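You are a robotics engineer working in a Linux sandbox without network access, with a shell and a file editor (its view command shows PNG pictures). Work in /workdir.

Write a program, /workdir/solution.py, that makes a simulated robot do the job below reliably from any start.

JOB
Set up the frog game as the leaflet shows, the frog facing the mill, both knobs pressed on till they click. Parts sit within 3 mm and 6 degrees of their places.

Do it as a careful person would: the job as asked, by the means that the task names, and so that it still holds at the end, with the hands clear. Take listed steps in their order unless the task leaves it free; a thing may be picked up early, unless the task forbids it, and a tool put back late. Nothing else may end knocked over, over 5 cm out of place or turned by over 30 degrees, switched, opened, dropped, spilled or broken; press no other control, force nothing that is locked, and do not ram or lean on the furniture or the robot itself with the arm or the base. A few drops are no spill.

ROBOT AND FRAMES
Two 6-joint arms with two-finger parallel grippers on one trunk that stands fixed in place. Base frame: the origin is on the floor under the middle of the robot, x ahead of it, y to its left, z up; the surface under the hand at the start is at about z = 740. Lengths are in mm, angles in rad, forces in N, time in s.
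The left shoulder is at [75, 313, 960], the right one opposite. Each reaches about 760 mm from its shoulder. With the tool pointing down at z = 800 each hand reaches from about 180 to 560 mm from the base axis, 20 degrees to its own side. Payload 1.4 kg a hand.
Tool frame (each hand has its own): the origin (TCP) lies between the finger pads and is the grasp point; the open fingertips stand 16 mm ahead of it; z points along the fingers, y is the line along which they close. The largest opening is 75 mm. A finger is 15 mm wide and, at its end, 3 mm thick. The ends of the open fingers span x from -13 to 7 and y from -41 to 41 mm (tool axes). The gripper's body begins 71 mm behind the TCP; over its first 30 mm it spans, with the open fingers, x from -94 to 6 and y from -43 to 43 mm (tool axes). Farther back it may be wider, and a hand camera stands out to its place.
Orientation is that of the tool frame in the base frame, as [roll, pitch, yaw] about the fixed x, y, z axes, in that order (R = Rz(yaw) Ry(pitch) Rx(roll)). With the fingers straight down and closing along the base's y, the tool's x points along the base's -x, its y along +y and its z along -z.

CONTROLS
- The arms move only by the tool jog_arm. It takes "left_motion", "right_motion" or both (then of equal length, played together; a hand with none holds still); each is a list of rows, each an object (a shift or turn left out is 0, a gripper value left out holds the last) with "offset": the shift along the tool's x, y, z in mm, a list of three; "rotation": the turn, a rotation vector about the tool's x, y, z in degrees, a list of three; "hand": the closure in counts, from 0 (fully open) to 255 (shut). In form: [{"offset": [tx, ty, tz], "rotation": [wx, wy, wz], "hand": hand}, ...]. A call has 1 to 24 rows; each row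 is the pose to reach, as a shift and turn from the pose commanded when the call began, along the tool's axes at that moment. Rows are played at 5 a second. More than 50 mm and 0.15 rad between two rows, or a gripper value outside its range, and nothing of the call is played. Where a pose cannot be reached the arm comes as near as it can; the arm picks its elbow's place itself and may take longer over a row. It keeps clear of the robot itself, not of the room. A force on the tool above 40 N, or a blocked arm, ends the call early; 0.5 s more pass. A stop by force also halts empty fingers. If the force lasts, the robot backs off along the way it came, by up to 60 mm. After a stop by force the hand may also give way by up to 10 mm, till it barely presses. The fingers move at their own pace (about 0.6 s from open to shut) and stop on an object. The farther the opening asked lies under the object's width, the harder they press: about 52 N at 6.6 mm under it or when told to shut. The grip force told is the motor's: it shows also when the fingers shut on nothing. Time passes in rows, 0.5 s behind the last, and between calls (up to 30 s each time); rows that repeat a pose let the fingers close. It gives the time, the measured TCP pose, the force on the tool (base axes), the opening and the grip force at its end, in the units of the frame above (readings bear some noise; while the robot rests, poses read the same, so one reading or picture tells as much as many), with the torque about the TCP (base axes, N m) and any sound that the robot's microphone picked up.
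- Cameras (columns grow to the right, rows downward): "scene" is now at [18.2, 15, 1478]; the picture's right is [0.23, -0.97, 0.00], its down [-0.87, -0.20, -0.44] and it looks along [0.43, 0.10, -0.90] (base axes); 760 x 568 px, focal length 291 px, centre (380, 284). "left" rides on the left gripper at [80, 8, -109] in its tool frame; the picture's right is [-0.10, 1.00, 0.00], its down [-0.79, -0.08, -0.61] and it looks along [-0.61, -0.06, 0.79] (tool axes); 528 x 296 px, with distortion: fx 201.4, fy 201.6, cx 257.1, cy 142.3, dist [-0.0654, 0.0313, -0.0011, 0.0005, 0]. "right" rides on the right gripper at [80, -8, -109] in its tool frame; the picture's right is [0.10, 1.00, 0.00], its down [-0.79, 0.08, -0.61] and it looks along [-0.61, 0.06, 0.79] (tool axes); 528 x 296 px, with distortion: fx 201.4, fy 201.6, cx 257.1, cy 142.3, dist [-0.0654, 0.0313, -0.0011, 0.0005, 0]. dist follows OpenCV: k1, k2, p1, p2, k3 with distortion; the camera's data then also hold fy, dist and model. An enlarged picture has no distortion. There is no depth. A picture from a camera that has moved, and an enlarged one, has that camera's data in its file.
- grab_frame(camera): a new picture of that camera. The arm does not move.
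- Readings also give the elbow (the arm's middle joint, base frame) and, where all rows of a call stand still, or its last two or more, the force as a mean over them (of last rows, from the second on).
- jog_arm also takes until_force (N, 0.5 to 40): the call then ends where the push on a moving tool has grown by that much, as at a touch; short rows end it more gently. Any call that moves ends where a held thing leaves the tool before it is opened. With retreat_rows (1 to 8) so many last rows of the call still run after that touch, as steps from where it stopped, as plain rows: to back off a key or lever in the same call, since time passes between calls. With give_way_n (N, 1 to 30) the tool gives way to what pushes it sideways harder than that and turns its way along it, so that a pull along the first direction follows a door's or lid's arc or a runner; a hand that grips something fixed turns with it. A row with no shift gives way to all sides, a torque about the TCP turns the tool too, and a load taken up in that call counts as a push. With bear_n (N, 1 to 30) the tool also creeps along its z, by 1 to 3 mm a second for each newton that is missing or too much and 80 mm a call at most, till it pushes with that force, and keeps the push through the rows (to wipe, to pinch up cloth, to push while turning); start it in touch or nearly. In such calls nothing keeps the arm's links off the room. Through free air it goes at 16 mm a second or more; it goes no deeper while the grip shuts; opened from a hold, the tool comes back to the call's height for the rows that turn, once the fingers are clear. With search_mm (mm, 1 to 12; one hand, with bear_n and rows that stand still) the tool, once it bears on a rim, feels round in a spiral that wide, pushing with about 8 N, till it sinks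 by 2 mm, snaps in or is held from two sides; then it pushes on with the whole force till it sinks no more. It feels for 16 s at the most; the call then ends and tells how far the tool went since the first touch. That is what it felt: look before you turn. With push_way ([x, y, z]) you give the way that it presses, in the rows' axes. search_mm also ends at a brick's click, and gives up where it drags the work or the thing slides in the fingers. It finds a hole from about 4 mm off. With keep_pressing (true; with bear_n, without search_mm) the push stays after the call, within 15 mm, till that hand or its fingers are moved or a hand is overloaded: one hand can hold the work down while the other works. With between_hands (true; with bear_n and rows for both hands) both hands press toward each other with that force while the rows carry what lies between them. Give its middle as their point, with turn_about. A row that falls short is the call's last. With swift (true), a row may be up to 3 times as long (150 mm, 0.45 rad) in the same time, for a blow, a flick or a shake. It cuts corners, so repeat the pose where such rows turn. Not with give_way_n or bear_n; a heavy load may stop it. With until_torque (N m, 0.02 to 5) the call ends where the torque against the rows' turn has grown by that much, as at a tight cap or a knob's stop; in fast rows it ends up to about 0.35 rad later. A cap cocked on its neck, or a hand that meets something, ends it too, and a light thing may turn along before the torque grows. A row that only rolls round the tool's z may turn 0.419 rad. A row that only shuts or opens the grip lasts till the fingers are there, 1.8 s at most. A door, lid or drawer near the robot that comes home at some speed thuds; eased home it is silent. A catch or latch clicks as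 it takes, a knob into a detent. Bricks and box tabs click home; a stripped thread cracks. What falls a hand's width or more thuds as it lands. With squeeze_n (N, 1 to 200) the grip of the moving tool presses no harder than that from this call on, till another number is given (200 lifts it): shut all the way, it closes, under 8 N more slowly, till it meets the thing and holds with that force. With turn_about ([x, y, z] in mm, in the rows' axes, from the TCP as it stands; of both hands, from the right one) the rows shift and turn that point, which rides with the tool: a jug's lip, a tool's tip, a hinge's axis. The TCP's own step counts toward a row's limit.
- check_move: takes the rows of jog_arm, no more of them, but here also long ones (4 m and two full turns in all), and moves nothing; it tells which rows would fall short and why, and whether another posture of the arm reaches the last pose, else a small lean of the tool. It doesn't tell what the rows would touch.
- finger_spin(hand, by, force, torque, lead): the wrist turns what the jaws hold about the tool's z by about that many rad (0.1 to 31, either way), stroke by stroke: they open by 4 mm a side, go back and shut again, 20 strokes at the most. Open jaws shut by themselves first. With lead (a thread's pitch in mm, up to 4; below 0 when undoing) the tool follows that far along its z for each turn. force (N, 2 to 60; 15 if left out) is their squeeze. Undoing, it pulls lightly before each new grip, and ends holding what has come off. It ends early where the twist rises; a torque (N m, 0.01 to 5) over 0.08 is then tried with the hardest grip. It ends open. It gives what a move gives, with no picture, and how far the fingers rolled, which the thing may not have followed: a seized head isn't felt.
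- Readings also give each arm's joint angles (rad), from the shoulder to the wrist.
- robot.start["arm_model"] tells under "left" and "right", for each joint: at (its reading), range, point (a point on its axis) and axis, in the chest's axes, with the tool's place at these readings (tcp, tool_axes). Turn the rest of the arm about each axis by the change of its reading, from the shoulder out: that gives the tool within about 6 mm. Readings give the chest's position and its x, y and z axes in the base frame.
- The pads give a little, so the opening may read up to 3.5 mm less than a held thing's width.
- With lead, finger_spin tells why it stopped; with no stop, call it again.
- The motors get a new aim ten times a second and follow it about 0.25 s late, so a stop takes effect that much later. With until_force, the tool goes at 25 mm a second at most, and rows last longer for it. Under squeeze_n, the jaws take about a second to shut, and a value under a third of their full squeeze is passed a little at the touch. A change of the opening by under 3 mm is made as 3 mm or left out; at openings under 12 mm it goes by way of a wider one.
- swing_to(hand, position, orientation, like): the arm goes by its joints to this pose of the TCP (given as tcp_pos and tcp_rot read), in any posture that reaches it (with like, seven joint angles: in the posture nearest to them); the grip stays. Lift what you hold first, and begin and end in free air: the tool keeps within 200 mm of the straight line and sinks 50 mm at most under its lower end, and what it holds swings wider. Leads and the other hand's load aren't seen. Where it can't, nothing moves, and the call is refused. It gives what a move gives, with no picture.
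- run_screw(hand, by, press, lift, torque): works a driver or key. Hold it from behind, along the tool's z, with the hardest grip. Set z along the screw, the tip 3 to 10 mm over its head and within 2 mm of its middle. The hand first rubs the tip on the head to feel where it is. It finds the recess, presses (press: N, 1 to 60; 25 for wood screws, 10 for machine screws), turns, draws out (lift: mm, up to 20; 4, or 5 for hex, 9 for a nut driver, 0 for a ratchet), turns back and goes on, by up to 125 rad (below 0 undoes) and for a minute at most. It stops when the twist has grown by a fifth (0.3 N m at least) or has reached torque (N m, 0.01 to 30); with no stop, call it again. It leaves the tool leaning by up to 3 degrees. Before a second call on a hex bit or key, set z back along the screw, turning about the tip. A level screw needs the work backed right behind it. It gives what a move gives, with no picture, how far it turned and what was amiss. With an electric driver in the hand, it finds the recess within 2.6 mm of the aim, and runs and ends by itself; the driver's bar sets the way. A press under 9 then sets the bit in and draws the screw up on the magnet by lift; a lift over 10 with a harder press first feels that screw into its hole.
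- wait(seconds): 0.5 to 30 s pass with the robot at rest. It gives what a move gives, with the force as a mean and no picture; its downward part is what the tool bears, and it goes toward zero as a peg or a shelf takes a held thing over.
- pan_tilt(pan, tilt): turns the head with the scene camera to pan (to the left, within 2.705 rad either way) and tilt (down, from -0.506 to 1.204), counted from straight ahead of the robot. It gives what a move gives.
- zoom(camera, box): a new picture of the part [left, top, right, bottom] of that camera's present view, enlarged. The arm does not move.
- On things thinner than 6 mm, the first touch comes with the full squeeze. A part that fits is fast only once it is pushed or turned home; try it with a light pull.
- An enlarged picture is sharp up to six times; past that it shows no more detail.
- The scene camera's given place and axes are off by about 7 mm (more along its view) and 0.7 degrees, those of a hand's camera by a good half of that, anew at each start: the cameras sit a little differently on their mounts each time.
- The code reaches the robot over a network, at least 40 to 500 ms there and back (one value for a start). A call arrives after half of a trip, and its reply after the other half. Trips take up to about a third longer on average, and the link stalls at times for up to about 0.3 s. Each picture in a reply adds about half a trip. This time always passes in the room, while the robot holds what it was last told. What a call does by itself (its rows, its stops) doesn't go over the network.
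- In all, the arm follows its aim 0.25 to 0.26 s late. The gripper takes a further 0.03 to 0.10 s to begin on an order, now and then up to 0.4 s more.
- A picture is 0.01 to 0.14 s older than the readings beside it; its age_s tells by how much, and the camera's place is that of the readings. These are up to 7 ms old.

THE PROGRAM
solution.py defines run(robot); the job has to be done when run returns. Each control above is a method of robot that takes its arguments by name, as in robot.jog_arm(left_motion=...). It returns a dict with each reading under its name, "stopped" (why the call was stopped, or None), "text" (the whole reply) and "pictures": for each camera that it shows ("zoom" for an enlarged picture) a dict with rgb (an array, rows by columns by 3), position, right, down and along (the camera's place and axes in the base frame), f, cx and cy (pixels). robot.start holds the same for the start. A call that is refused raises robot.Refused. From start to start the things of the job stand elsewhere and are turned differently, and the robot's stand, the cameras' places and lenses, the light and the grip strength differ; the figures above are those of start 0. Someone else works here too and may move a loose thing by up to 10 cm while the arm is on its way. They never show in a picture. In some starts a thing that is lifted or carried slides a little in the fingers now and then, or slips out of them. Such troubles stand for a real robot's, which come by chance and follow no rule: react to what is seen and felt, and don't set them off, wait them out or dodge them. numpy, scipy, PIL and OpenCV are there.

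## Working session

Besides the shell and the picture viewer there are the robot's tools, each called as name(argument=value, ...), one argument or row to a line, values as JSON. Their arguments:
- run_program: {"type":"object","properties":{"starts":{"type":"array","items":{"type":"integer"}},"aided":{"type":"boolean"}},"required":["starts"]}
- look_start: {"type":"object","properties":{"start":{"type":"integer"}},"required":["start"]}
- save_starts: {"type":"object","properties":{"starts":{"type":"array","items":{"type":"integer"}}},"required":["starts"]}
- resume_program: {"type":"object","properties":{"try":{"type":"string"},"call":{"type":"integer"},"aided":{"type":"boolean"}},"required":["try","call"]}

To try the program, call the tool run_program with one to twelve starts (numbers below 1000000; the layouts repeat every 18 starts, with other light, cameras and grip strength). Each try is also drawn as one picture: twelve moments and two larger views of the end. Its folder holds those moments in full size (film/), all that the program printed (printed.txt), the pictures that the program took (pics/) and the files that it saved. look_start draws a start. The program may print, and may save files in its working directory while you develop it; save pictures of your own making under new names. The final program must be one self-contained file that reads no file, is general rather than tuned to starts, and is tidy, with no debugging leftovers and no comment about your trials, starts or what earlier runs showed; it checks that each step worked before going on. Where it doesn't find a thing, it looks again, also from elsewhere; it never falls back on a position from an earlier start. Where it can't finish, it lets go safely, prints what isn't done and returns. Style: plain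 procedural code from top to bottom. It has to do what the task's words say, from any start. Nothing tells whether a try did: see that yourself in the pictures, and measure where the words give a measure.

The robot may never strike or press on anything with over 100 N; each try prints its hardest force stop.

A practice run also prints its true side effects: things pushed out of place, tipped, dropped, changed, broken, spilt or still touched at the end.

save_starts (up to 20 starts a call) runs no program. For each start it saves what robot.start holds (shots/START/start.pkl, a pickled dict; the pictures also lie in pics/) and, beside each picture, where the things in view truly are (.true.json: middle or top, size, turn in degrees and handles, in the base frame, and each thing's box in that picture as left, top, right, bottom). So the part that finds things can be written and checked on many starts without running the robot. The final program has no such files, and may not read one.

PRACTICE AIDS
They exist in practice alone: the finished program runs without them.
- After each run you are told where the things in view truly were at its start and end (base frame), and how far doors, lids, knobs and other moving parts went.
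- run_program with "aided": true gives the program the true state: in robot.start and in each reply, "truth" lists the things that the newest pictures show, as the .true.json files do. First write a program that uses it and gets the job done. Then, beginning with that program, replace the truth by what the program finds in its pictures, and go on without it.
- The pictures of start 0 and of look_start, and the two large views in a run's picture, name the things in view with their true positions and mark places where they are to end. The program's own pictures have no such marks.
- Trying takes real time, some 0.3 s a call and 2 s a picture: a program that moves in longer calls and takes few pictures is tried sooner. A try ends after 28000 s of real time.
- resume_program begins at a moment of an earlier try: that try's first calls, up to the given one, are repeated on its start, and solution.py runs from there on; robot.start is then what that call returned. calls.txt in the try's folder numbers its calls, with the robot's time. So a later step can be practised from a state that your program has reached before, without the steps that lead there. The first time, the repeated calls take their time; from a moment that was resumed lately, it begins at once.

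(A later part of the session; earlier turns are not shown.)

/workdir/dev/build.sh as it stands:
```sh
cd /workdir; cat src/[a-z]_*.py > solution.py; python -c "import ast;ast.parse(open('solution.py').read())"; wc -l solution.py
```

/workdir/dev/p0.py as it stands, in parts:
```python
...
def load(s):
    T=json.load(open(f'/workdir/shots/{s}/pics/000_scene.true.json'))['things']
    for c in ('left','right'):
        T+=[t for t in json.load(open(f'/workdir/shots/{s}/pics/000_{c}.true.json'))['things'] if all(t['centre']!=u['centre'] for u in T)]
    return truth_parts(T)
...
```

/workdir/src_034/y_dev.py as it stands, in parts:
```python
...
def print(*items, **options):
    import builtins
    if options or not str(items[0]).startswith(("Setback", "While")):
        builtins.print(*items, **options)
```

run_program(
  starts=[84,85,86,87,88,89,90,91,92,93,94,95],
)

```text
start 84: the program ran to its end; ended at 1122 s after 841 calls; force stops 0; side effects: none; picture: runs/034_start84/film.png
truly, at the start (base frame, mm): tall post middle [628.0, 446.0, 794.0], turned -104.0 degrees; short post middle [420.0, 349.0, 769.0], turned -116.0 degrees; tall post middle [564.0, 380.0, 794.0], turned -89.0 degrees; short post middle [349.0, 270.0, 769.0], turned -53.0 degrees; back panel middle [540.0, 310.0, 792.0], turned 0.0 degrees; side panel middle [540.0, 260.0, 784.0], turned 0.0 degrees; side panel middle [540.0, 210.0, 784.0], turned 0.0 degrees; cast frog middle [765.0, -166.0, 773.0], turned -108.0 degrees; mill frame middle [629.0, -290.0, 763.0], turned -105.0 degrees; paddle wheel middle [428.0, -250.0, 753.0], turned -78.0 degrees; bridge middle [737.0, -260.0, 767.0], turned -118.0 degrees; bridge middle [508.0, -284.0, 767.0],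 turned -120.0 degrees; post knob middle [474.0, -363.0, 754.0], turned -67.0 degrees; post knob middle [326.0, -284.0, 754.0], turned -101.0 degrees
truly, at the end (base frame, mm): tall post middle [653.0, 130.0, 812.0], turned -89.0 degrees; short post middle [449.0, 129.0, 787.0], turned -180.0 degrees; tall post middle [655.0, -155.0, 812.0], turned -180.0 degrees; short post middle [451.0, -156.0, 787.0], turned -90.0 degrees; back panel middle [654.0, -14.0, 821.0], turned -90.0 degrees; side panel middle [550.0, 129.0, 813.0], turned 0.0 degrees; side panel middle [552.0, -156.0, 813.0], turned 0.0 degrees; cast frog middle [591.0, -13.0, 798.0], turned -90.0 degrees; mill frame middle [494.0, -14.0, 788.0], turned -90.0 degrees; paddle wheel middle [494.0, -15.0, 799.0], turned 90.0 degrees; bridge middle [512.0, -99.0, 792.0], turned -90.0 degrees; bridge middle [511.0, 73.0, 792.0], turned -90.0 degrees; post knob middle [655.0, -155.0, 871.0], turned -68.0 degrees; post knob middle [653.0, 130.0, 871.0], turned -106.0 degrees
The frog game is set up.

start 85: the program ran to its end; ended at 1369 s after 960 calls; force stops 0; side effects: none; picture: runs/034_start85/film.png
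truly, at the start (base frame, mm): tall post middle [589.0, 450.0, 794.0], turned -92.0 degrees; short post middle [557.0, 374.0, 769.0], turned -61.0 degrees; tall post middle [632.0, 362.0, 794.0], turned -98.0 degrees; short post middle [398.0, 408.0, 769.0], turned -52.0 degrees; back panel middle [540.0, 310.0, 792.0], turned 0.0 degrees; side panel middle [540.0, 260.0, 784.0], turned 0.0 degrees; side panel middle [540.0, 210.0, 784.0], turned 0.0 degrees; cast frog middle [641.0, -268.0, 773.0], turned -58.0 degrees; mill frame middle [489.0, -271.0, 763.0], turned -87.0 degrees; paddle wheel middle [347.0, -155.0, 753.0], turned -69.0 degrees; bridge middle [748.0, -389.0, 767.0], turned -116.0 degrees; bridge middle [546.0, -249.0, 767.0], turned -91.0 degrees; post knob middle [420.0, -256.0, 754.0], turned -76.0 degrees; post knob middle [302.0, -306.0, 754.0], turned -84.0 degrees; game board middle [550.0, -15.0, 757.0], turned -90.0 degrees
truly, at the end (base frame, mm): tall post middle [651.0, 124.0, 812.0], turned -89.0 degrees; short post middle [447.0, 125.0, 787.0], turned 180.0 degrees; tall post middle [650.0, -160.0, 812.0], turned 179.0 degrees; short post middle [446.0, -159.0, 787.0], turned 180.0 degrees; back panel middle [651.0, -17.0, 821.0], turned -90.0 degrees; side panel middle [548.0, -159.0, 813.0], turned 0.0 degrees; side panel middle [544.0, 161.0, 773.0], turned 0.0 degrees; cast frog middle [588.0, -18.0, 798.0], turned -90.0 degrees; mill frame middle [491.0, -17.0, 788.0], turned -90.0 degrees; paddle wheel middle [492.0, -18.0, 799.0], turned -90.0 degrees; bridge middle [509.0, -103.0, 792.0], turned 89.0 degrees; bridge middle [509.0, 68.0, 792.0], turned -90.0 degrees; post knob middle [650.0, -160.0, 871.0], turned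 -69.0 degrees; post knob middle [302.0, -306.0, 754.0], turned -84.0 degrees
Setback: the arm stopped: stopped in row 7 (left hand): the held thing left the tool; the commanded pose is now the measured one
Not done: a side panel is not in its place; a knob is not in its place

start 86: the program ran to its end; ended at 1136 s after 948 calls; force stops 0; side effects: none; picture: runs/034_start86/film.png
truly, at the start (base frame, mm): tall post middle [675.0, 417.0, 794.0], turned -80.0 degrees; short post middle [370.0, 346.0, 769.0], turned -104.0 degrees; tall post middle [610.0, 369.0, 794.0], turned -97.0 degrees; short post middle [548.0, 392.0, 769.0], turned -84.0 degrees; back panel middle [540.0, 310.0, 792.0], turned 0.0 degrees; side panel middle [540.0, 260.0, 784.0], turned 0.0 degrees; side panel middle [540.0, 210.0, 784.0], turned 0.0 degrees; cast frog middle [632.0, -288.0, 773.0], turned -53.0 degrees; mill frame middle [489.0, -239.0, 763.0], turned -69.0 degrees; paddle wheel middle [344.0, -182.0, 753.0], turned -79.0 degrees; bridge middle [655.0, -413.0, 767.0], turned -101.0 degrees; bridge middle [510.0, -411.0, 767.0], turned -82.0 degrees; post knob middle [380.0, -375.0, 754.0], turned -60.0 degrees; post knob middle [332.0, -407.0, 754.0], turned -90.0 degrees
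truly, at the end (base frame, mm): tall post middle [652.0, 130.0, 812.0], turned -90.0 degrees; short post middle [448.0, -154.0, 787.0], turned 180.0 degrees; tall post middle [652.0, -154.0, 812.0], turned -180.0 degrees; short post middle [448.0, 130.0, 787.0], turned 180.0 degrees; back panel middle [651.0, -13.0, 821.0], turned -90.0 degrees; side panel middle [549.0, 130.0, 813.0], turned 0.0 degrees; side panel middle [549.0, -154.0, 813.0], turned 0.0 degrees; cast frog middle [589.0, -12.0, 798.0], turned -90.0 degrees; mill frame middle [492.0, -12.0, 788.0], turned -90.0 degrees; paddle wheel middle [491.0, -12.0, 799.0], turned -90.0 degrees; bridge middle [510.0, -98.0, 792.0], turned -90.0 degrees; bridge middle [510.0, 74.0, 792.0], turned 90.0 degrees; post knob middle [652.0, 130.0, 871.0], turned 45.0 degrees; post knob middle [652.0, -154.0, 871.0], turned -59.0 degrees
Setback: the knob is no longer where it was seen
The frog game is set up.

start 87: the program ran to its end; ended at 1291 s after 785 calls; force stops 0; side effects: none; picture: runs/034_start87/film.png
truly, at the start (base frame, mm): tall post middle [615.0, 419.0, 794.0], turned -97.0 degrees; short post middle [416.0, 347.0, 769.0], turned -107.0 degrees; tall post middle [685.0, 266.0, 794.0], turned -57.0 degrees; short post middle [492.0, 365.0, 769.0], turned -63.0 degrees; back panel middle [540.0, 310.0, 792.0], turned 0.0 degrees; side panel middle [540.0, 260.0, 784.0], turned 0.0 degrees; side panel middle [540.0, 210.0, 784.0], turned 0.0 degrees; cast frog middle [639.0, -288.0, 773.0], turned -83.0 degrees; mill frame middle [521.0, -255.0, 763.0], turned -125.0 degrees; paddle wheel middle [363.0, -261.0, 753.0], turned -52.0 degrees; bridge middle [633.0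, -381.0, 767.0], turned -89.0 degrees; bridge middle [544.0, -369.0, 767.0], turned -55.0 degrees; post knob middle [362.0, -369.0, 754.0], turned -84.0 degrees; post knob middle [427.0, -350.0, 754.0], turned -79.0 degrees
truly, at the end (base frame, mm): tall post middle [651.0, 126.0, 812.0], turned -90.0 degrees; short post middle [447.0, -157.0, 787.0], turned 90.0 degrees; tall post middle [651.0, -158.0, 812.0], turned 180.0 degrees; short post middle [447.0, 127.0, 787.0], turned 90.0 degrees; back panel middle [651.0, -17.0, 821.0], turned -90.0 degrees; side panel middle [549.0, 126.0, 813.0], turned 0.0 degrees; side panel middle [549.0, -158.0, 813.0], turned 0.0 degrees; cast frog middle [589.0, -16.0, 798.0], turned -90.0 degrees; mill frame middle [491.0, -16.0, 788.0], turned -90.0 degrees; paddle wheel middle [492.0, -15.0, 799.0], turned 90.0 degrees; bridge middle [509.0, -101.0, 792.0], turned -90.0 degrees; bridge middle [510.0, 70.0, 792.0], turned 90.0 degrees; post knob middle [651.0, -158.0, 871.0], turned -59.0 degrees; post knob middle [651.0, 126.0, 871.0], turned -5.0 degrees
The frog game is set up.

start 88: the program ran to its end; ended at 1101 s after 822 calls; force stops 0; side effects: none; picture: runs/034_start88/film.png
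truly, at the start (base frame, mm): tall post middle [636.0, 432.0, 794.0], turned -94.0 degrees; short post middle [360.0, 370.0, 769.0], turned -112.0 degrees; tall post middle [537.0, 401.0, 794.0], turned -77.0 degrees; short post middle [503.0, 462.0, 769.0], turned -108.0 degrees; back panel middle [540.0, 310.0, 792.0], turned 0.0 degrees; side panel middle [540.0, 260.0, 784.0], turned 0.0 degrees; side panel middle [540.0, 210.0, 784.0], turned 0.0 degrees; cast frog middle [630.0, -250.0, 773.0], turned -68.0 degrees; mill frame middle [508.0, -248.0, 763.0], turned -112.0 degrees; paddle wheel middle [417.0, -262.0, 753.0], turned -75.0 degrees; bridge middle [763.0, -292.0, 767.0], turned -90.0 degrees; bridge middle [544.0, -360.0, 767.0], turned -73.0 degrees; post knob middle [364.0, -369.0, 754.0], turned -96.0 degrees; post knob middle [546.0, -441.0, 754.0], turned -109.0 degrees
truly, at the end (base frame, mm): tall post middle [649.0, 128.0, 812.0], turned -89.0 degrees; short post middle [446.0, -157.0, 787.0], turned -180.0 degrees; tall post middle [650.0, -156.0, 812.0], turned -180.0 degrees; short post middle [445.0, 127.0, 787.0], turned -178.0 degrees; back panel middle [650.0, -14.0, 821.0], turned -90.0 degrees; side panel middle [547.0, 128.0, 813.0], turned 0.0 degrees; side panel middle [548.0, -156.0, 813.0], turned 0.0 degrees; cast frog middle [587.0, -14.0, 798.0], turned -90.0 degrees; mill frame middle [490.0, -15.0, 788.0], turned -90.0 degrees; paddle wheel middle [489.0, -14.0, 799.0], turned 90.0 degrees; bridge middle [508.0, -101.0, 792.0], turned -90.0 degrees; bridge middle [508.0, 71.0, 792.0], turned 90.0 degrees; post knob middle [649.0, 128.0, 871.0], turned 5.0 degrees; post knob middle [650.0, -156.0, 871.0], turned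 -56.0 degrees
The frog game is set up.

start 89: the program ran to its end; ended at 1023 s after 820 calls; force stops 0; side effects: none; picture: runs/034_start89/film.png
truly, at the start (base frame, mm): tall post middle [651.0, 402.0, 794.0], turned -84.0 degrees; short post middle [605.0, 397.0, 769.0], turned -85.0 degrees; tall post middle [692.0, 358.0, 794.0], turned -107.0 degrees; short post middle [293.0, 379.0, 769.0], turned -107.0 degrees; back panel middle [540.0, 310.0, 792.0], turned 0.0 degrees; side panel middle [540.0, 260.0, 784.0], turned 0.0 degrees; side panel middle [540.0, 210.0, 784.0], turned 0.0 degrees; cast frog middle [626.0, -283.0, 773.0], turned -53.0 degrees; mill frame middle [520.0, -286.0, 763.0], turned -89.0 degrees; paddle wheel middle [379.0, -278.0, 753.0], turned -75.0 degrees; bridge middle [642.0, -371.0, 767.0], turned -123.0 degrees; bridge middle [558.0, -402.0, 767.0], turned -81.0 degrees; post knob middle [435.0, -349.0, 754.0], turned -114.0 degrees; post knob middle [504.0, -377.0, 754.0], turned -64.0 degrees
truly, at the end (base frame, mm): tall post middle [654.0, 127.0, 812.0], turned -90.0 degrees; short post middle [450.0, 127.0, 787.0], turned -180.0 degrees; tall post middle [654.0, -157.0, 812.0], turned -180.0 degrees; short post middle [450.0, -157.0, 787.0], turned 90.0 degrees; back panel middle [653.0, -15.0, 821.0], turned -90.0 degrees; side panel middle [552.0, 127.0, 813.0], turned 0.0 degrees; side panel middle [551.0, -156.0, 813.0], turned 0.0 degrees; cast frog middle [591.0, -15.0, 798.0], turned -90.0 degrees; mill frame middle [494.0, -15.0, 788.0], turned -90.0 degrees; paddle wheel middle [494.0, -15.0, 799.0], turned 90.0 degrees; bridge middle [512.0, -101.0, 792.0], turned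 -90.0 degrees; bridge middle [512.0, 71.0, 792.0], turned 90.0 degrees; post knob middle [654.0, 127.0, 871.0], turned -46.0 degrees; post knob middle [654.0, -157.0, 871.0], turned -13.0 degrees
The frog game is set up.

start 90: the program ran to its end; ended at 1009 s after 801 calls; force stops 0; side effects: none; picture: runs/034_start90/film.png
truly, at the start (base frame, mm): tall post middle [511.0, 350.0, 794.0], turned -93.0 degrees; short post middle [396.0, 269.0, 769.0], turned -63.0 degrees; tall post middle [574.0, 432.0, 794.0], turned -84.0 degrees; short post middle [378.0, 405.0, 769.0], turned -110.0 degrees; back panel middle [540.0, 310.0, 792.0], turned 0.0 degrees; side panel middle [540.0, 260.0, 784.0], turned 0.0 degrees; side panel middle [540.0, 210.0, 784.0], turned 0.0 degrees; cast frog middle [655.0, -268.0, 773.0], turned -99.0 degrees; mill frame middle [560.0, -236.0, 763.0], turned -128.0 degrees; paddle wheel middle [446.0, -243.0, 753.0], turned -56.0 degrees; bridge middle [603.0, -369.0, 767.0], turned -104.0 degrees; bridge middle [496.0, -341.0, 767.0], turned -119.0 degrees; post knob middle [375.0, -271.0, 754.0], turned -117.0 degrees; post knob middle [387.0, -341.0, 754.0], turned -69.0 degrees
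truly, at the end (base frame, mm): tall post middle [652.0, -159.0, 812.0], turned 90.0 degrees; short post middle [448.0, -158.0, 787.0], turned 180.0 degrees; tall post middle [654.0, 125.0, 812.0], turned -90.0 degrees; short post middle [450.0, 126.0, 787.0], turned 179.0 degrees; back panel middle [653.0, -16.0, 821.0], turned -90.0 degrees; side panel middle [552.0, 126.0, 813.0], turned 0.0 degrees; side panel middle [550.0, -158.0, 813.0], turned 0.0 degrees; cast frog middle [590.0, -17.0, 798.0], turned -90.0 degrees; mill frame middle [493.0, -16.0, 788.0], turned -90.0 degrees; paddle wheel middle [492.0, -16.0, 799.0], turned 90.0 degrees; bridge middle [511.0, -102.0, 792.0], turned -91.0 degrees; bridge middle [512.0, 69.0, 792.0], turned -90.0 degrees; post knob middle [654.0, 125.0, 871.0], turned -61.0 degrees; post knob middle [652.0, -159.0, 871.0], turned -70.0 degrees
The frog game is set up.

start 91: the program ran to its end; ended at 1014 s after 823 calls; force stops 0; side effects: none; picture: runs/034_start91/film.png
truly, at the start (base frame, mm): tall post middle [740.0, 301.0, 794.0], turned -92.0 degrees; short post middle [493.0, 390.0, 769.0], turned -63.0 degrees; tall post middle [612.0, 429.0, 794.0], turned -84.0 degrees; short post middle [496.0, 443.0, 769.0], turned -58.0 degrees; back panel middle [540.0, 310.0, 792.0], turned 0.0 degrees; side panel middle [540.0, 260.0, 784.0], turned 0.0 degrees; side panel middle [540.0, 210.0, 784.0], turned 0.0 degrees; cast frog middle [649.0, -259.0, 773.0], turned -64.0 degrees; mill frame middle [512.0, -231.0, 763.0], turned -101.0 degrees; paddle wheel middle [401.0, -246.0, 753.0], turned -55.0 degrees; bridge middle [599.0, -355.0, 767.0], turned -110.0 degrees; bridge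 middle [506.0, -380.0, 767.0], turned -76.0 degrees; post knob middle [409.0, -313.0, 754.0], turned -106.0 degrees; post knob middle [535.0, -460.0, 754.0], turned -73.0 degrees
truly, at the end (base frame, mm): tall post middle [650.0, -156.0, 812.0], turned -180.0 degrees; short post middle [446.0, -156.0, 787.0], turned -90.0 degrees; tall post middle [650.0, 128.0, 812.0], turned -90.0 degrees; short post middle [446.0, 128.0, 787.0], turned 180.0 degrees; back panel middle [650.0, -15.0, 821.0], turned -90.0 degrees; side panel middle [548.0, 128.0, 813.0], turned 0.0 degrees; side panel middle [548.0, -156.0, 813.0], turned 0.0 degrees; cast frog middle [588.0, -14.0, 798.0], turned -90.0 degrees; mill frame middle [490.0, -15.0, 788.0], turned -90.0 degrees; paddle wheel middle [491.0, -14.0, 799.0], turned 90.0 degrees; bridge middle [508.0, -100.0, 792.0], turned -90.0 degrees; bridge middle [509.0, 71.0, 792.0], turned 90.0 degrees; post knob middle [650.0, 128.0, 871.0], turned -54.0 degrees; post knob middle [650.0, -156.0, 871.0], turned -33.0 degrees
Setback: the frog is no longer where it was seen
The frog game is set up.

start 92: the program ran to its end; ended at 1102 s after 811 calls; force stops 0; side effects: none; picture: runs/034_start92/film.png
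truly, at the start (base frame, mm): tall post middle [622.0, 449.0, 794.0], turned -83.0 degrees; short post middle [436.0, 345.0, 769.0], turned -125.0 degrees; tall post middle [625.0, 345.0, 794.0], turned -61.0 degrees; short post middle [350.0, 361.0, 769.0], turned -65.0 degrees; back panel middle [540.0, 310.0, 792.0], turned 0.0 degrees; side panel middle [540.0, 260.0, 784.0], turned 0.0 degrees; side panel middle [540.0, 210.0, 784.0], turned 0.0 degrees; cast frog middle [635.0, -230.0, 773.0], turned -109.0 degrees; mill frame middle [541.0, -276.0, 763.0], turned -83.0 degrees; paddle wheel middle [333.0, -255.0, 753.0], turned -66.0 degrees; bridge middle [620.0, -313.0, 767.0], turned -88.0 degrees; bridge middle [533.0, -422.0, 767.0], turned -120.0 degrees; post knob middle [459.0, -219.0, 754.0], turned -103.0 degrees; post knob middle [426.0, -451.0, 754.0], turned -72.0 degrees
truly, at the end (base frame, mm): tall post middle [652.0, 126.0, 812.0], turned -90.0 degrees; short post middle [448.0, 127.0, 787.0], turned -180.0 degrees; tall post middle [651.0, -158.0, 812.0], turned -91.0 degrees; short post middle [447.0, -157.0, 787.0], turned 180.0 degrees; back panel middle [651.0, -17.0, 821.0], turned -90.0 degrees; side panel middle [550.0, 126.0, 813.0], turned 0.0 degrees; side panel middle [549.0, -157.0, 813.0], turned 0.0 degrees; cast frog middle [589.0, -16.0, 798.0], turned -90.0 degrees; mill frame middle [492.0, -16.0, 788.0], turned -90.0 degrees; paddle wheel middle [492.0, -15.0, 799.0], turned 90.0 degrees; bridge middle [510.0, 70.0, 792.0], turned -90.0 degrees; bridge middle [510.0, -102.0, 792.0], turned -90.0 degrees; post knob middle [652.0, 126.0, 871.0], turned -66.0 degrees; post knob middle [651.0, -158.0, 871.0], turned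 -32.0 degrees
The frog game is set up.

start 93: the program ran to its end; ended at 1275 s after 832 calls; force stops 0; side effects: none; picture: runs/034_start93/film.png
truly, at the start (base frame, mm): tall post middle [766.0, 260.0, 794.0], turned -87.0 degrees; short post middle [494.0, 357.0, 769.0], turned -112.0 degrees; tall post middle [565.0, 352.0, 794.0], turned -70.0 degrees; short post middle [306.0, 268.0, 769.0], turned -114.0 degrees; back panel middle [540.0, 310.0, 792.0], turned 0.0 degrees; side panel middle [540.0, 260.0, 784.0], turned 0.0 degrees; side panel middle [540.0, 210.0, 784.0], turned 0.0 degrees; cast frog middle [636.0, -280.0, 773.0], turned -99.0 degrees; mill frame middle [503.0, -255.0, 763.0], turned -129.0 degrees; paddle wheel middle [326.0, -151.0, 753.0], turned -58.0 degrees; bridge middle [613.0, -382.0, 767.0], turned -116.0 degrees; bridge middle [516.0, -346.0, 767.0], turned -117.0 degrees; post knob middle [398.0, -359.0, 754.0], turned -114.0 degrees; post knob middle [310.0, -398.0, 754.0], turned -98.0 degrees; game board middle [550.0, -15.0, 757.0], turned -90.0 degrees
truly, at the end (base frame, mm): tall post middle [654.0, -158.0, 812.0], turned -180.0 degrees; short post middle [450.0, 126.0, 787.0], turned 90.0 degrees; tall post middle [654.0, 126.0, 812.0], turned 180.0 degrees; short post middle [450.0, -158.0, 787.0], turned -180.0 degrees; back panel middle [654.0, -16.0, 821.0], turned -90.0 degrees; side panel middle [553.0, 126.0, 813.0], turned 0.0 degrees; side panel middle [552.0, -158.0, 813.0], turned 0.0 degrees; cast frog middle [592.0, -16.0, 798.0], turned -90.0 degrees; mill frame middle [494.0, -16.0, 788.0], turned -90.0 degrees; paddle wheel middle [494.0, -15.0, 799.0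], turned -90.0 degrees; bridge middle [512.0, -102.0, 792.0], turned -90.0 degrees; bridge middle [512.0, 70.0, 792.0], turned -90.0 degrees; post knob middle [654.0, 126.0, 871.0], turned -53.0 degrees; post knob middle [654.0, -158.0, 871.0], turned -60.0 degrees
Setback: the wheel is no longer where it was seen
The frog game is set up.

start 94: the program ran to its end; ended at 1285 s after 900 calls; force stops 0; side effects: none; picture: runs/034_start94/film.png
truly, at the start (base frame, mm): tall post middle [774.0, 344.0, 794.0], turned -83.0 degrees; short post middle [376.0, 341.0, 769.0], turned -102.0 degrees; tall post middle [566.0, 438.0, 794.0], turned -58.0 degrees; short post middle [516.0, 399.0, 769.0], turned -56.0 degrees; back panel middle [540.0, 310.0, 792.0], turned 0.0 degrees; side panel middle [540.0, 260.0, 784.0], turned 0.0 degrees; side panel middle [540.0, 210.0, 784.0], turned 0.0 degrees; cast frog middle [626.0, -287.0, 773.0], turned -48.0 degrees; mill frame middle [491.0, -252.0, 763.0], turned -70.0 degrees; paddle wheel middle [363.0, -272.0, 753.0], turned -94.0 degrees; bridge middle [702.0, -397.0, 767.0], turned -115.0 degrees; bridge middle [515.0, -339.0, 767.0], turned -61.0 degrees; post knob middle [522.0, -413.0, 754.0], turned -107.0 degrees; post knob middle [321.0, -390.0, 754.0], turned -63.0 degrees
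truly, at the end (base frame, mm): tall post middle [650.0, -157.0, 812.0], turned -180.0 degrees; short post middle [446.0, -156.0, 787.0], turned 180.0 degrees; tall post middle [651.0, 127.0, 812.0], turned -90.0 degrees; short post middle [447.0, 127.0, 787.0], turned -180.0 degrees; back panel middle [650.0, -14.0, 821.0], turned -90.0 degrees; side panel middle [549.0, 127.0, 813.0], turned 0.0 degrees; side panel middle [548.0, -157.0, 813.0], turned 0.0 degrees; cast frog middle [588.0, -15.0, 798.0], turned -90.0 degrees; mill frame middle [491.0, -15.0, 788.0], turned -90.0 degrees; paddle wheel middle [490.0, -14.0, 799.0], turned -90.0 degrees; bridge middle [509.0, -101.0, 792.0], turned -90.0 degrees; bridge middle [509.0, 71.0, 792.0], turned 90.0 degrees; post knob middle [650.0, -157.0, 871.0], turned -80.0 degrees; post knob middle [651.0, 127.0, 871.0], turned -98.0 degrees
Setback: the arm stopped: stopped in row 12 (right hand): the held thing left the tool; the commanded pose is now the measured one
The frog game is set up.

start 95: the program ran to its end; ended at 1321 s after 821 calls; force stops 0; side effects: none; picture: runs/034_start95/film.png
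truly, at the start (base frame, mm): tall post middle [681.0, 415.0, 794.0], turned -108.0 degrees; short post middle [497.0, 376.0, 769.0], turned -115.0 degrees; tall post middle [678.0, 361.0, 794.0], turned -113.0 degrees; short post middle [330.0, 342.0, 769.0], turned -121.0 degrees; back panel middle [540.0, 310.0, 792.0], turned 0.0 degrees; side panel middle [540.0, 260.0, 784.0], turned 0.0 degrees; side panel middle [540.0, 210.0, 784.0], turned 0.0 degrees; cast frog middle [673.0, -249.0, 773.0], turned -85.0 degrees; mill frame middle [562.0, -241.0, 763.0], turned -83.0 degrees; paddle wheel middle [453.0, -271.0, 753.0], turned -57.0 degrees; bridge middle [597.0, -348.0, 767.0], turned -103.0 degrees; bridge middle [503.0, -427.0, 767.0], turned -116.0 degrees; post knob middle [460.0, -348.0, 754.0], turned -98.0 degrees; post knob middle [332.0, -378.0, 754.0], turned -57.0 degrees
truly, at the end (base frame, mm): tall post middle [651.0, 127.0, 812.0], turned -91.0 degrees; short post middle [447.0, 127.0, 787.0], turned 90.0 degrees; tall post middle [651.0, -157.0, 812.0], turned 180.0 degrees; short post middle [447.0, -157.0, 787.0], turned 180.0 degrees; back panel middle [651.0, -16.0, 821.0], turned -90.0 degrees; side panel middle [550.0, 127.0, 813.0], turned 0.0 degrees; side panel middle [549.0, -157.0, 813.0], turned 0.0 degrees; cast frog middle [589.0, -16.0, 798.0], turned -90.0 degrees; mill frame middle [492.0, -16.0, 788.0], turned -90.0 degrees; paddle wheel middle [492.0, -16.0, 799.0], turned 90.0 degrees; bridge middle [510.0, 71.0, 792.0], turned -90.0 degrees; bridge middle [509.0, -101.0, 792.0], turned -90.0 degrees; post knob middle [651.0, 127.0, 871.0], turned -15.0 degrees; post knob middle [651.0, -157.0, 871.0], turned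 -17.0 degrees
Setback: the frog is no longer where it was seen
The frog game is set up.
```

```bash
cd /workdir; cmp solution.py final_034.py && echo same; cat runs/034_start85/printed.txt; grep -n "left the tool" runs/034_start85/calls.txt | cut -c1-250; wc -l runs/034_start85/calls.txt; ls runs/034_start85/pics | tail -40 | tr '\n' ' '
```

```text
same
Setback: the arm stopped: stopped in row 7 (left hand): the held thing left the tool; the commanded pose is now the measured one
Not done: a side panel is not in its place; a knob is not in its place
960 runs/034_start85/calls.txt
963_zoom.json 963_zoom.png 965_zoom.json 965_zoom.png 966_zoom.json 966_zoom.png 968_zoom.json 968_zoom.png 969_zoom.json 969_zoom.png 970_zoom.json 970_zoom.png 971_zoom.json 971_zoom.png 972_zoom.json 972_zoom.png 974_zoom.json 974_zoom.png 975_zoom.json 975_zoom.png 977_zoom.json 977_zoom.png 978_zoom.json 978_zoom.png 979_zoom.json 979_zoom.png 980_zoom.json 980_zoom.png 981_zoom.json 981_zoom.png 983_zoom.json 983_zoom.png 984_zoom.json 984_zoom.png 987_zoom.json 987_zoom.png 991_zoom.json 991_zoom.png 992_zoom.json 992_zoom.png 
```

View /workdir/runs/034_start85/film.png

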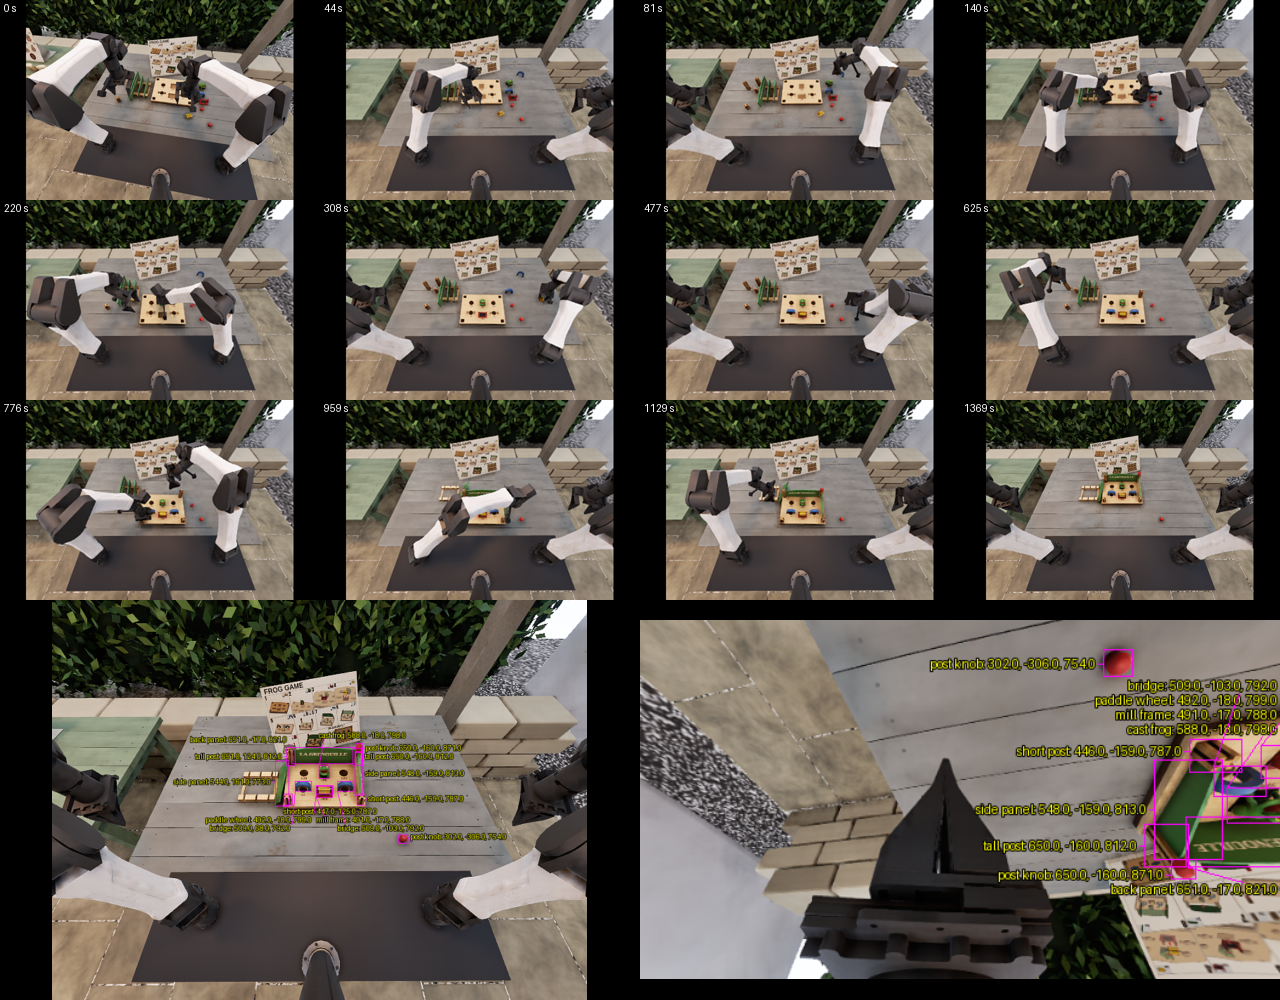

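```bash
cd /workdir; sed -n '1,3p' runs/034_start85/calls.txt | cut -c1-200; awk '{print $1,$2,$3,$4,$5,$6}' runs/034_start85/calls.txt | cut -c1-60 | awk 'NR>=700 && NR<=830' | awk '{printf "%s | ", $0} END {print ""}' | cut -c1-5000; cat dev/zp.py; cat dev/mont.py
```

```text
1 0.8 s swing_to
2 1.7 s swing_to
3 4.4 s jog_arm
700 977.7 s jog_arm   | 701 978.6 s jog_arm   | 702 979.4 s jog_arm   | 703 979.6 s zoom   | 704 979.8 s zoom   | 705 981.7 s jog_arm   | 706 981.9 s zoom   | 707 982.1 s zoom   | 708 983.6 s jog_arm   | 709 984.7 s jog_arm   | 710 985.8 s jog_arm   | 711 986.8 s jog_arm   | 712 987.9 s jog_arm   | 713 988.8 s jog_arm   | 714 988.9 s zoom   | 715 989.1 s zoom   | 716 990.2 s jog_arm   | 717 991.5 s jog_arm   | 718 993.5 s jog_arm   | 719 999.3 s jog_arm   | 720 999.4 s zoom   | 721 999.8 s zoom   | 722 1000.3 s zoom   | 723 1000.6 s zoom   | 724 1004.4 s jog_arm   | 725 1004.5 s zoom   | 726 1004.9 s zoom   | 727 1005.2 s zoom   | 728 1010.5 s jog_arm   | 729 1014.9 s jog_arm   | 730 1015.0 s zoom   | 731 1016.3 s jog_arm   | 732 1016.4 s zoom   | 733 1017.6 s jog_arm   | 734 1019.5 s jog_arm   | 735 1021.6 s jog_arm   | 736 1022.6 s jog_arm   | 737 1024.3 s jog_arm   | 738 1028.4 s jog_arm   | 739 1028.6 s zoom   | 740 1028.9 s zoom   | 741 1029.5 s zoom   | 742 1031.3 s zoom   | 743 1043.7 s jog_arm   | 744 1047.8 s jog_arm   | 745 1048.0 s zoom   | 746 1048.5 s zoom   | 747 1048.8 s zoom   | 748 1049.3 s zoom   | 749 1049.5 s zoom   | 750 1053.9 s jog_arm   | 751 1056.9 s zoom   | 752 1057.3 s zoom   | 753 1062.0 s jog_arm   | 754 1062.2 s zoom   | 755 1062.6 s zoom   | 756 1062.9 s zoom   | 757 1063.3 s zoom   | 758 1063.5 s zoom   | 759 1068.0 s jog_arm   | 760 1071.2 s zoom   | 761 1071.6 s zoom   | 762 1071.9 s zoom   | 763 1074.6 s jog_arm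   | 764 1077.5 s jog_arm   | 765 1077.6 s zoom   | 766 1079.3 s jog_arm   | 767 1080.1 s jog_arm   | 768 1080.3 s zoom   | 769 1081.9 s jog_arm   | 770 1083.2 s jog_arm   | 771 1085.0 s jog_arm   | 772 1085.2 s zoom   | 773 1085.4 s zoom   | 774 1088.8 s jog_arm   | 775 1093.7 s jog_arm   | 776 1093.9 s zoom   | 777 1095.0 s jog_arm   | 778 1095.1 s zoom   | 779 1095.6 s zoom   | 780 1095.8 s zoom   | 781 1096.2 s zoom   | 782 1096.5 s zoom   | 783 1098.0 s jog_arm   | 784 1098.8 s jog_arm   | 785 1099.7 s jog_arm   | 786 1100.6 s jog_arm   | 787 1101.4 s jog_arm   | 788 1101.6 s zoom   | 789 1101.8 s zoom   | 790 1104.0 s jog_arm   | 791 1104.1 s zoom   | 792 1104.4 s zoom   | 793 1106.1 s jog_arm   | 794 1107.7 s jog_arm   | 795 1109.4 s jog_arm   | 796 1110.3 s jog_arm   | 797 1111.5 s jog_arm   | 798 1114.0 s jog_arm   | 799 1117.3 s jog_arm   | 800 1117.5 s zoom   | 801 1117.8 s zoom   | 802 1118.2 s zoom   | 803 1118.5 s zoom   | 804 1123.3 s jog_arm   | 805 1123.5 s zoom   | 806 1123.9 s zoom   | 807 1128.6 s jog_arm   | 808 1128.8 s zoom   | 809 1129.3 s zoom   | 810 1129.5 s zoom   | 811 1130.0 s zoom   | 812 1130.3 s zoom   | 813 1134.7 s jog_arm   | 814 1138.1 s zoom   | 815 1138.5 s zoom   | 816 1143.3 s jog_arm   | 817 1143.5 s zoom   | 818 1144.1 s zoom   | 819 1144.3 s zoom   | 820 1144.9 s zoom   | 821 1145.1 s zoom   | 822 1149.5 s jog_arm   | 823 1152.4 s zoom   | 824 1152.8 s zoom   | 825 1157.6 s jog_arm   | 826 1157.8 s zoom   | 827 1158.4 s zoom   | 828 1158.6 s zoom   | 829 1159.0 s zoom   | 830 1159.2 s zoom   | 
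# zp.py RUN call... -> prints picture paths of these zoom calls
import sys,glob
run=sys.argv[1]
calls=[int(l.split()[0]) for l in open('/workdir/runs/%s/calls.txt'%run) if l.split()[-1]=='zoom']
pics=sorted(glob.glob('/workdir/runs/%s/pics/*_zoom.png'%run),key=lambda f:int(f.split('/')[-1].split('_')[0]))
m=dict(zip(calls,pics))
print(' '.join(m[int(c)] for c in sys.argv[2:]))
import sys
from PIL import Image
out=sys.argv[1]; cols=int(sys.argv[2]); w=int(sys.argv[3]); fs=sys.argv[4:]
ims=[Image.open(f).convert('RGB') for f in fs]
ims=[i.resize((w,int(i.height*w/i.width)),Image.LANCZOS) for i in ims]
rows=[ims[i:i+cols] for i in range(0,len(ims),cols)]
W=Image.new('RGB',(cols*w,sum(max(i.height for i in r) for r in rows)))
y=0
for r in rows:
    for k,i in enumerate(r): W.paste(i,(k*w,y))
    y+=max(i.height for i in r)
W.save(out)
```

```bash
cd /workdir; python dev/mont.py dev/m.png 3 500 $(python dev/zp.py 034_start85 740 741 742 748 749 757); sed -n '830,960p' runs/034_start85/calls.txt | awk '{printf "%s %s %s|", $1,int($2),substr($4,1,1)} END {print ""}' | cut -c1-1800
```

```text
830 1159 z|831 1163 j|832 1166 z|833 1167 z|834 1171 j|835 1172 z|836 1172 z|837 1172 z|838 1173 z|839 1173 z|840 1177 j|841 1180 z|842 1180 z|843 1185 j|844 1185 z|845 1186 z|846 1186 z|847 1187 z|848 1187 z|849 1191 j|850 1194 z|851 1195 z|852 1200 j|853 1200 z|854 1200 z|855 1201 z|856 1201 z|857 1201 z|858 1206 j|859 1208 z|860 1209 z|861 1214 j|862 1214 z|863 1214 z|864 1215 z|865 1215 z|866 1215 z|867 1220 j|868 1223 z|869 1223 z|870 1228 j|871 1228 z|872 1228 z|873 1229 z|874 1229 z|875 1229 z|876 1234 j|877 1236 z|878 1237 z|879 1242 j|880 1242 z|881 1242 z|882 1242 z|883 1243 z|884 1243 z|885 1248 j|886 1251 z|887 1251 z|888 1256 j|889 1256 z|890 1257 z|891 1257 z|892 1258 z|893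 1258 z|894 1262 j|895 1266 z|896 1267 z|897 1272 j|898 1272 z|899 1273 z|900 1273 z|901 1273 z|902 1274 z|903 1278 j|904 1282 z|905 1282 z|906 1287 j|907 1287 z|908 1288 z|909 1288 z|910 1289 z|911 1289 z|912 1293 j|913 1296 z|914 1296 z|915 1301 j|916 1301 z|917 1302 z|918 1302 z|919 1302 z|920 1303 z|921 1307 j|922 1311 z|923 1311 z|924 1313 j|925 1318 j|926 1318 z|927 1320 j|928 1324 j|929 1324 z|930 1325 z|931 1326 j|932 1327 j|933 1328 j|934 1329 j|935 1330 j|936 1331 j|937 1332 j|938 1333 j|939 1334 j|940 1335 j|941 1336 j|942 1339 j|943 1339 z|944 1342 j|945 1342 z|946 1345 j|947 1345 z|948 1347 j|949 1347 z|950 1350 j|951 1352 j|952 1357 j|953 1362 j|954 1363 z|955 1363 z|956 1363 z|957 1364 z|958 1366 z|959 1367 z|960 1368 z|
```

View /workdir/dev/m.png

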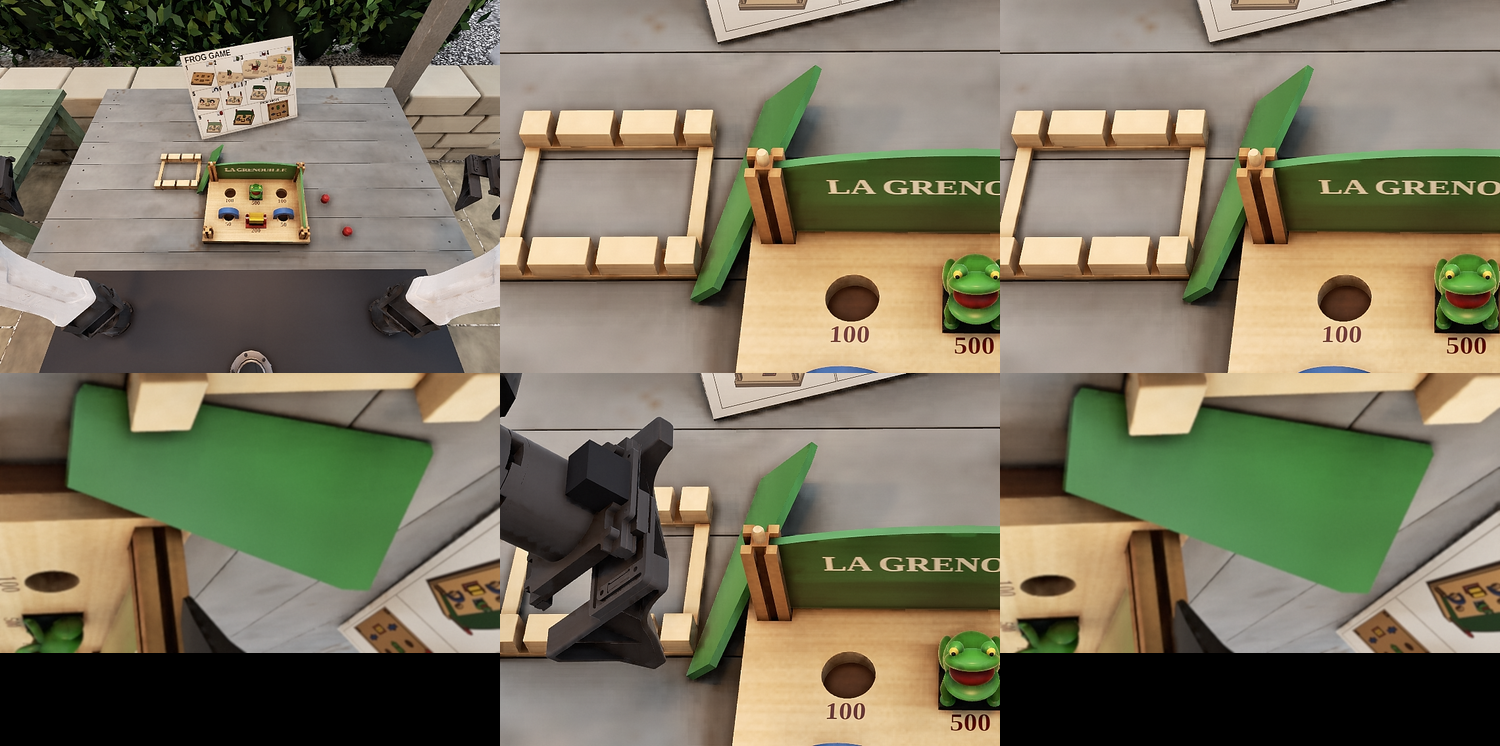

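```bash
cd /workdir; cat dev/p8.py; cat dev/buildc.sh; python dev/sum.py 029 | sed 's/.*SP[0-9]*~\? BP/BP/' | sed 's/\(\([A-Za-z][A-Za-z][0-9]\+ \)\{3\}\)\([A-Za-z][A-Za-z][0-9]\+ \)\+/\1.. /g' | cut -c1-330
```

```text
# why no plan: p8.py RUN call name
exec(open('/workdir/dev/rp.py').read())
def log(*a): pass
load_state(pickle.load(open('/workdir/runs/%s/state_%s.pkl'%(sys.argv[1],sys.argv[2]),'rb')))
name=sys.argv[3]
for part in loose_parts(name):
    holds=holds_of(name); st=pick_station(part,holds)
    print(name,part['pose'][:3,3].round(),'up',part['pose'][2,:3].round(2),'reachable',np.isfinite(st['least']).sum(axis=1))
    for h in SIDES:
        for m in unlike_moves(st,h,5): print('  ',h,round(m['cost'],1),m['hold'][:3,3].round(),(m['hold'][:3,2]*10).round(),round(m['width']),m['ends'][0]['opening'])
    place=[p for n,p in open_places() if n==name][0]; t=time.time()
    plan=plan_move(part,WORLD['board']@place,FITTINGS.get(name,(0,35))[1])
    print('  plan',plan and (plan['hand'],round(plan['cost'],1),plan['final'],'takings' in plan),'%.0fs'%(time.time()-t))
    if not plan: d=plan_draw(part); print('  draw',d and d['way'].round())
#!/bin/sh
# buildc.sh SETS SEED MOST
cd /workdir; sh dev/build.sh; sed "s/__SETS__/$1/; s/__SEED__/$2/; s/__MOST__/$3/" dev/chaos.py >> solution.py; python -c "import ast;ast.parse(open('/workdir/solution.py').read())"
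BP19~[DROP@286] BP69~[back panel does not go all way down@343] BP119~ SP17~[DROP@498] SP58~ SP18~[DROP@579] [lost tall@585] se6 TP7 SP8[left arm has no free way@632] SP71 pu28 END () 1056.70
BP18~[DROP@316] BP64~ SP18~[DROP@405] SP8 SP19~[DROP@440] SP55~ SP1 SP7 SP6 .. [lost side@624] END () 978.10
BP18~[DROP@296] BP65~ SP21~[DROP@389] SP5[moved@402] SP4[moved@411] SP4[moved@420] SP4[moved@429] SP4[moved@438] SP4[moved@447] SP4[moved@456] SP4[moved@465] SP4[moved@474] SP4[moved@483] SP0 SP4[moved@494] SP4[moved@503] SP4[moved@512] SP4[moved@521] SP4[moved@530] SP4[moved@539] SP6 SP19~[DROP@568] SP58[moved@611] SP4[moved@63
BP10~[moved@301] BP9~[moved@313] BP18~[DROP@334] BP8~[right arm has no free way@352] BP2~[left arm has no free way@357] BP1~[right arm has no free way@360] BP1~[left arm has no free way@363] BP1~[right arm has no free way@366] BP1~[left arm has no free way@369] BP1 BP1 BP0 SP19~[DROP@395] SP68~[side panel does not go all way dow
BP19~[DROP@326] BP85~[back panel does not go all way down@401] BP76~ SP19~[DROP@516] SP19[fingers did not get side panel as planned@540] SP8 SP18~[DROP@570] SP61~ SP14 SP22 SP21 .. END () 1612.10
BP6 BP6 BP6 .. END () 1055.30
BP19~[DROP@319] BP8 BP31~ BP19 BP21 BP19 .. SP20~[DROP@587] SP8 SP19~[DROP@622] SP7 SP1 SP1 .. SP20[moved@930] SP13[moved@950] SP20 SP24 SP17[moved@1028] SP0 pu32 END () 1529.90
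BP20~[DROP@281] BP37~[right arm has no free way@309] BP108~ SP19~[DROP@455] SP7 SP17~[DROP@487] SP72~ SP1 SP7 SP6 .. END () 914.30
BP19~[DROP@286] BP87~[back panel does not go all way down@363] BP59~ SP18~[DROP@459] SP7 SP19~[DROP@494] se32 se11 SP7 .. SP11~[fingers did not get side panel as planned@570] SP16~[moved@588] SP16~[moved@610] SP6[moved@625] SP5[moved@636] SP5[moved@647] SP0 SP5[moved@660] SP18~[fingers did not get side panel as planned@681] SP6[
BP9~[moved@331] BP18~[DROP@352] BP76~ SP18~[DROP@454] SP23[DROP@484] SP12[moved@503] SP76 SP19~[DROP@603] SP34[moved@637] SP123[side panel does not go all way down@755] [lost side@776] SP81 pu28 END () 1261.00
BP18~[DROP@277] BP7 BP13 BP7 .. SP19~[side panel does not sit in hand as it should@528] SP17~[DROP@547] SP80~ SP19~[DROP@653] [lost back@659] SP63~ pu28 END () 1283.70
BP7 BP6 BP6 .. END () 1133.00
```

```bash
cd /workdir; cat dev/rp.py | head -20; cat > dev/q0.py <<'E'
# collects distinct fallen-panel states from run 029 -> dev/panel_cases.pkl
import glob,pickle,re,numpy as np
cases=[]
for d in sorted(glob.glob('/workdir/runs/029_start*')):
    seen=[]
    for f in sorted(glob.glob(d+'/state_*.pkl'),key=lambda f:int(re.findall(r'(\d+)\.pkl',f)[0])):
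        s=pickle.load(open(f,'rb'))
        for i,p in enumerate(s['parts']):
            if 'panel' in p['name'] and p['pose'] is not None and p['place'] is None and not p['unsure']:
                F=p['pose']; racked=F[2,2]>0.99 and abs(F[2,3]-745)<3
                if not racked and all(np.abs((F-G)[:3]*[40,40,40,1]).max()>14 for G in seen):
                    seen.append(F); cases.append((f,i,p['name'])); print(f[14:],p['name'][:4],F[:3,3].round(),F[2,:3].round(2))
pickle.dump(cases,open('/workdir/dev/panel_cases.pkl','wb'))
E
python dev/q0.py | cut -c1-110
```

```text
# offline replay of recorded fits:  exec this, then  for r in records(run): redo(r)
exec(open('/workdir/dev/lib.py').read())
import functools
@functools.lru_cache(None)
def zooms(run):
    calls=[l.split() for l in open('/workdir/runs/%s/calls.txt'%run)]
    z=[int(c[0]) for c in calls if c[0].isdigit() and c[-1]=='zoom']
    pics=sorted(glob.glob('/workdir/runs/%s/pics/*_zoom.png'%run),key=lambda p:int(p.split('/')[-1].split('_')[0]))
    z=z[len(z)-len(pics):]
    return dict(zip(z,pics))
def records(run,who=None,name=None,lo=0,hi=1e9):
    f=open('/workdir/runs/%s/records.pkl'%run,'rb')
    while True:
        try: r=pickle.load(f)
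        except EOFError: return
        r['run']=run; r['name']=r['state']['parts'][r['part']]['name']; r['call']=r['state']['calls']
        if (who is None or r['who'] in who) and (name is None or r['name'] in name) and lo<=r['call']<=hi: yield r
def load_view(run,v):
    w=view_of(load_pic(zooms(run)[v['call']]),WORLD['gains'][v['camera']])
    return dict(v,rgb=w['rgb'],maps={})
029_start48/state_632.pkl side [402. 124. 827.] [ 0.51  0.86 -0.04]
029_start49/state_422.pkl side [535. 217. 736.] [0.02 0.97 0.25]
029_start50/state_550.pkl side [496. 199. 762.] [-0.01 -1.    0.04]
029_start51/state_352.pkl back [482. 316. 763.] [-0.86  0.05  0.5 ]
029_start51/state_572.pkl side [380. 510. 740.] [0. 0. 1.]
029_start52/state_553.pkl side [592. 148. 745.] [-0.03  1.    0.01]
029_start53/state_298.pkl back [453. 278. 762.] [-0.99 -0.13 -0.03]
029_start53/state_385.pkl side [624. 251. 761.] [-0.2  -0.98  0.05]
029_start53/state_534.pkl side [590. 510. 783.] [-0.46  0.    0.89]
029_start54/state_604.pkl side [631.  38. 740.] [-0.    1.    0.01]
029_start54/state_640.pkl side [508. 261. 765.] [-0.   -1.    0.01]
029_start55/state_327.pkl back [ 320. -510.  740.] [0. 0. 1.]
029_start55/state_471.pkl side [534. 132. 745.] [-0.04 -0.91  0.41]
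029_start56/state_476.pkl side [525. 145. 742.] [-0.   -0.86  0.51]
029_start56/state_557.pkl side [501. 101. 731.] [-0.13  0.95  0.27]
029_start57/state_648.pkl side [380. 480. 743.] [ 0. -1.  0.]
029_start57/state_773.pkl side [ 410. -510.  740.] [0. 0. 1.]
029_start58/state_294.pkl back [427. 252. 793.] [-0.93  0.18 -0.32]
029_start59/state_293.pkl back [453. 269. 784.] [-0.95 -0.33  0.01]
```

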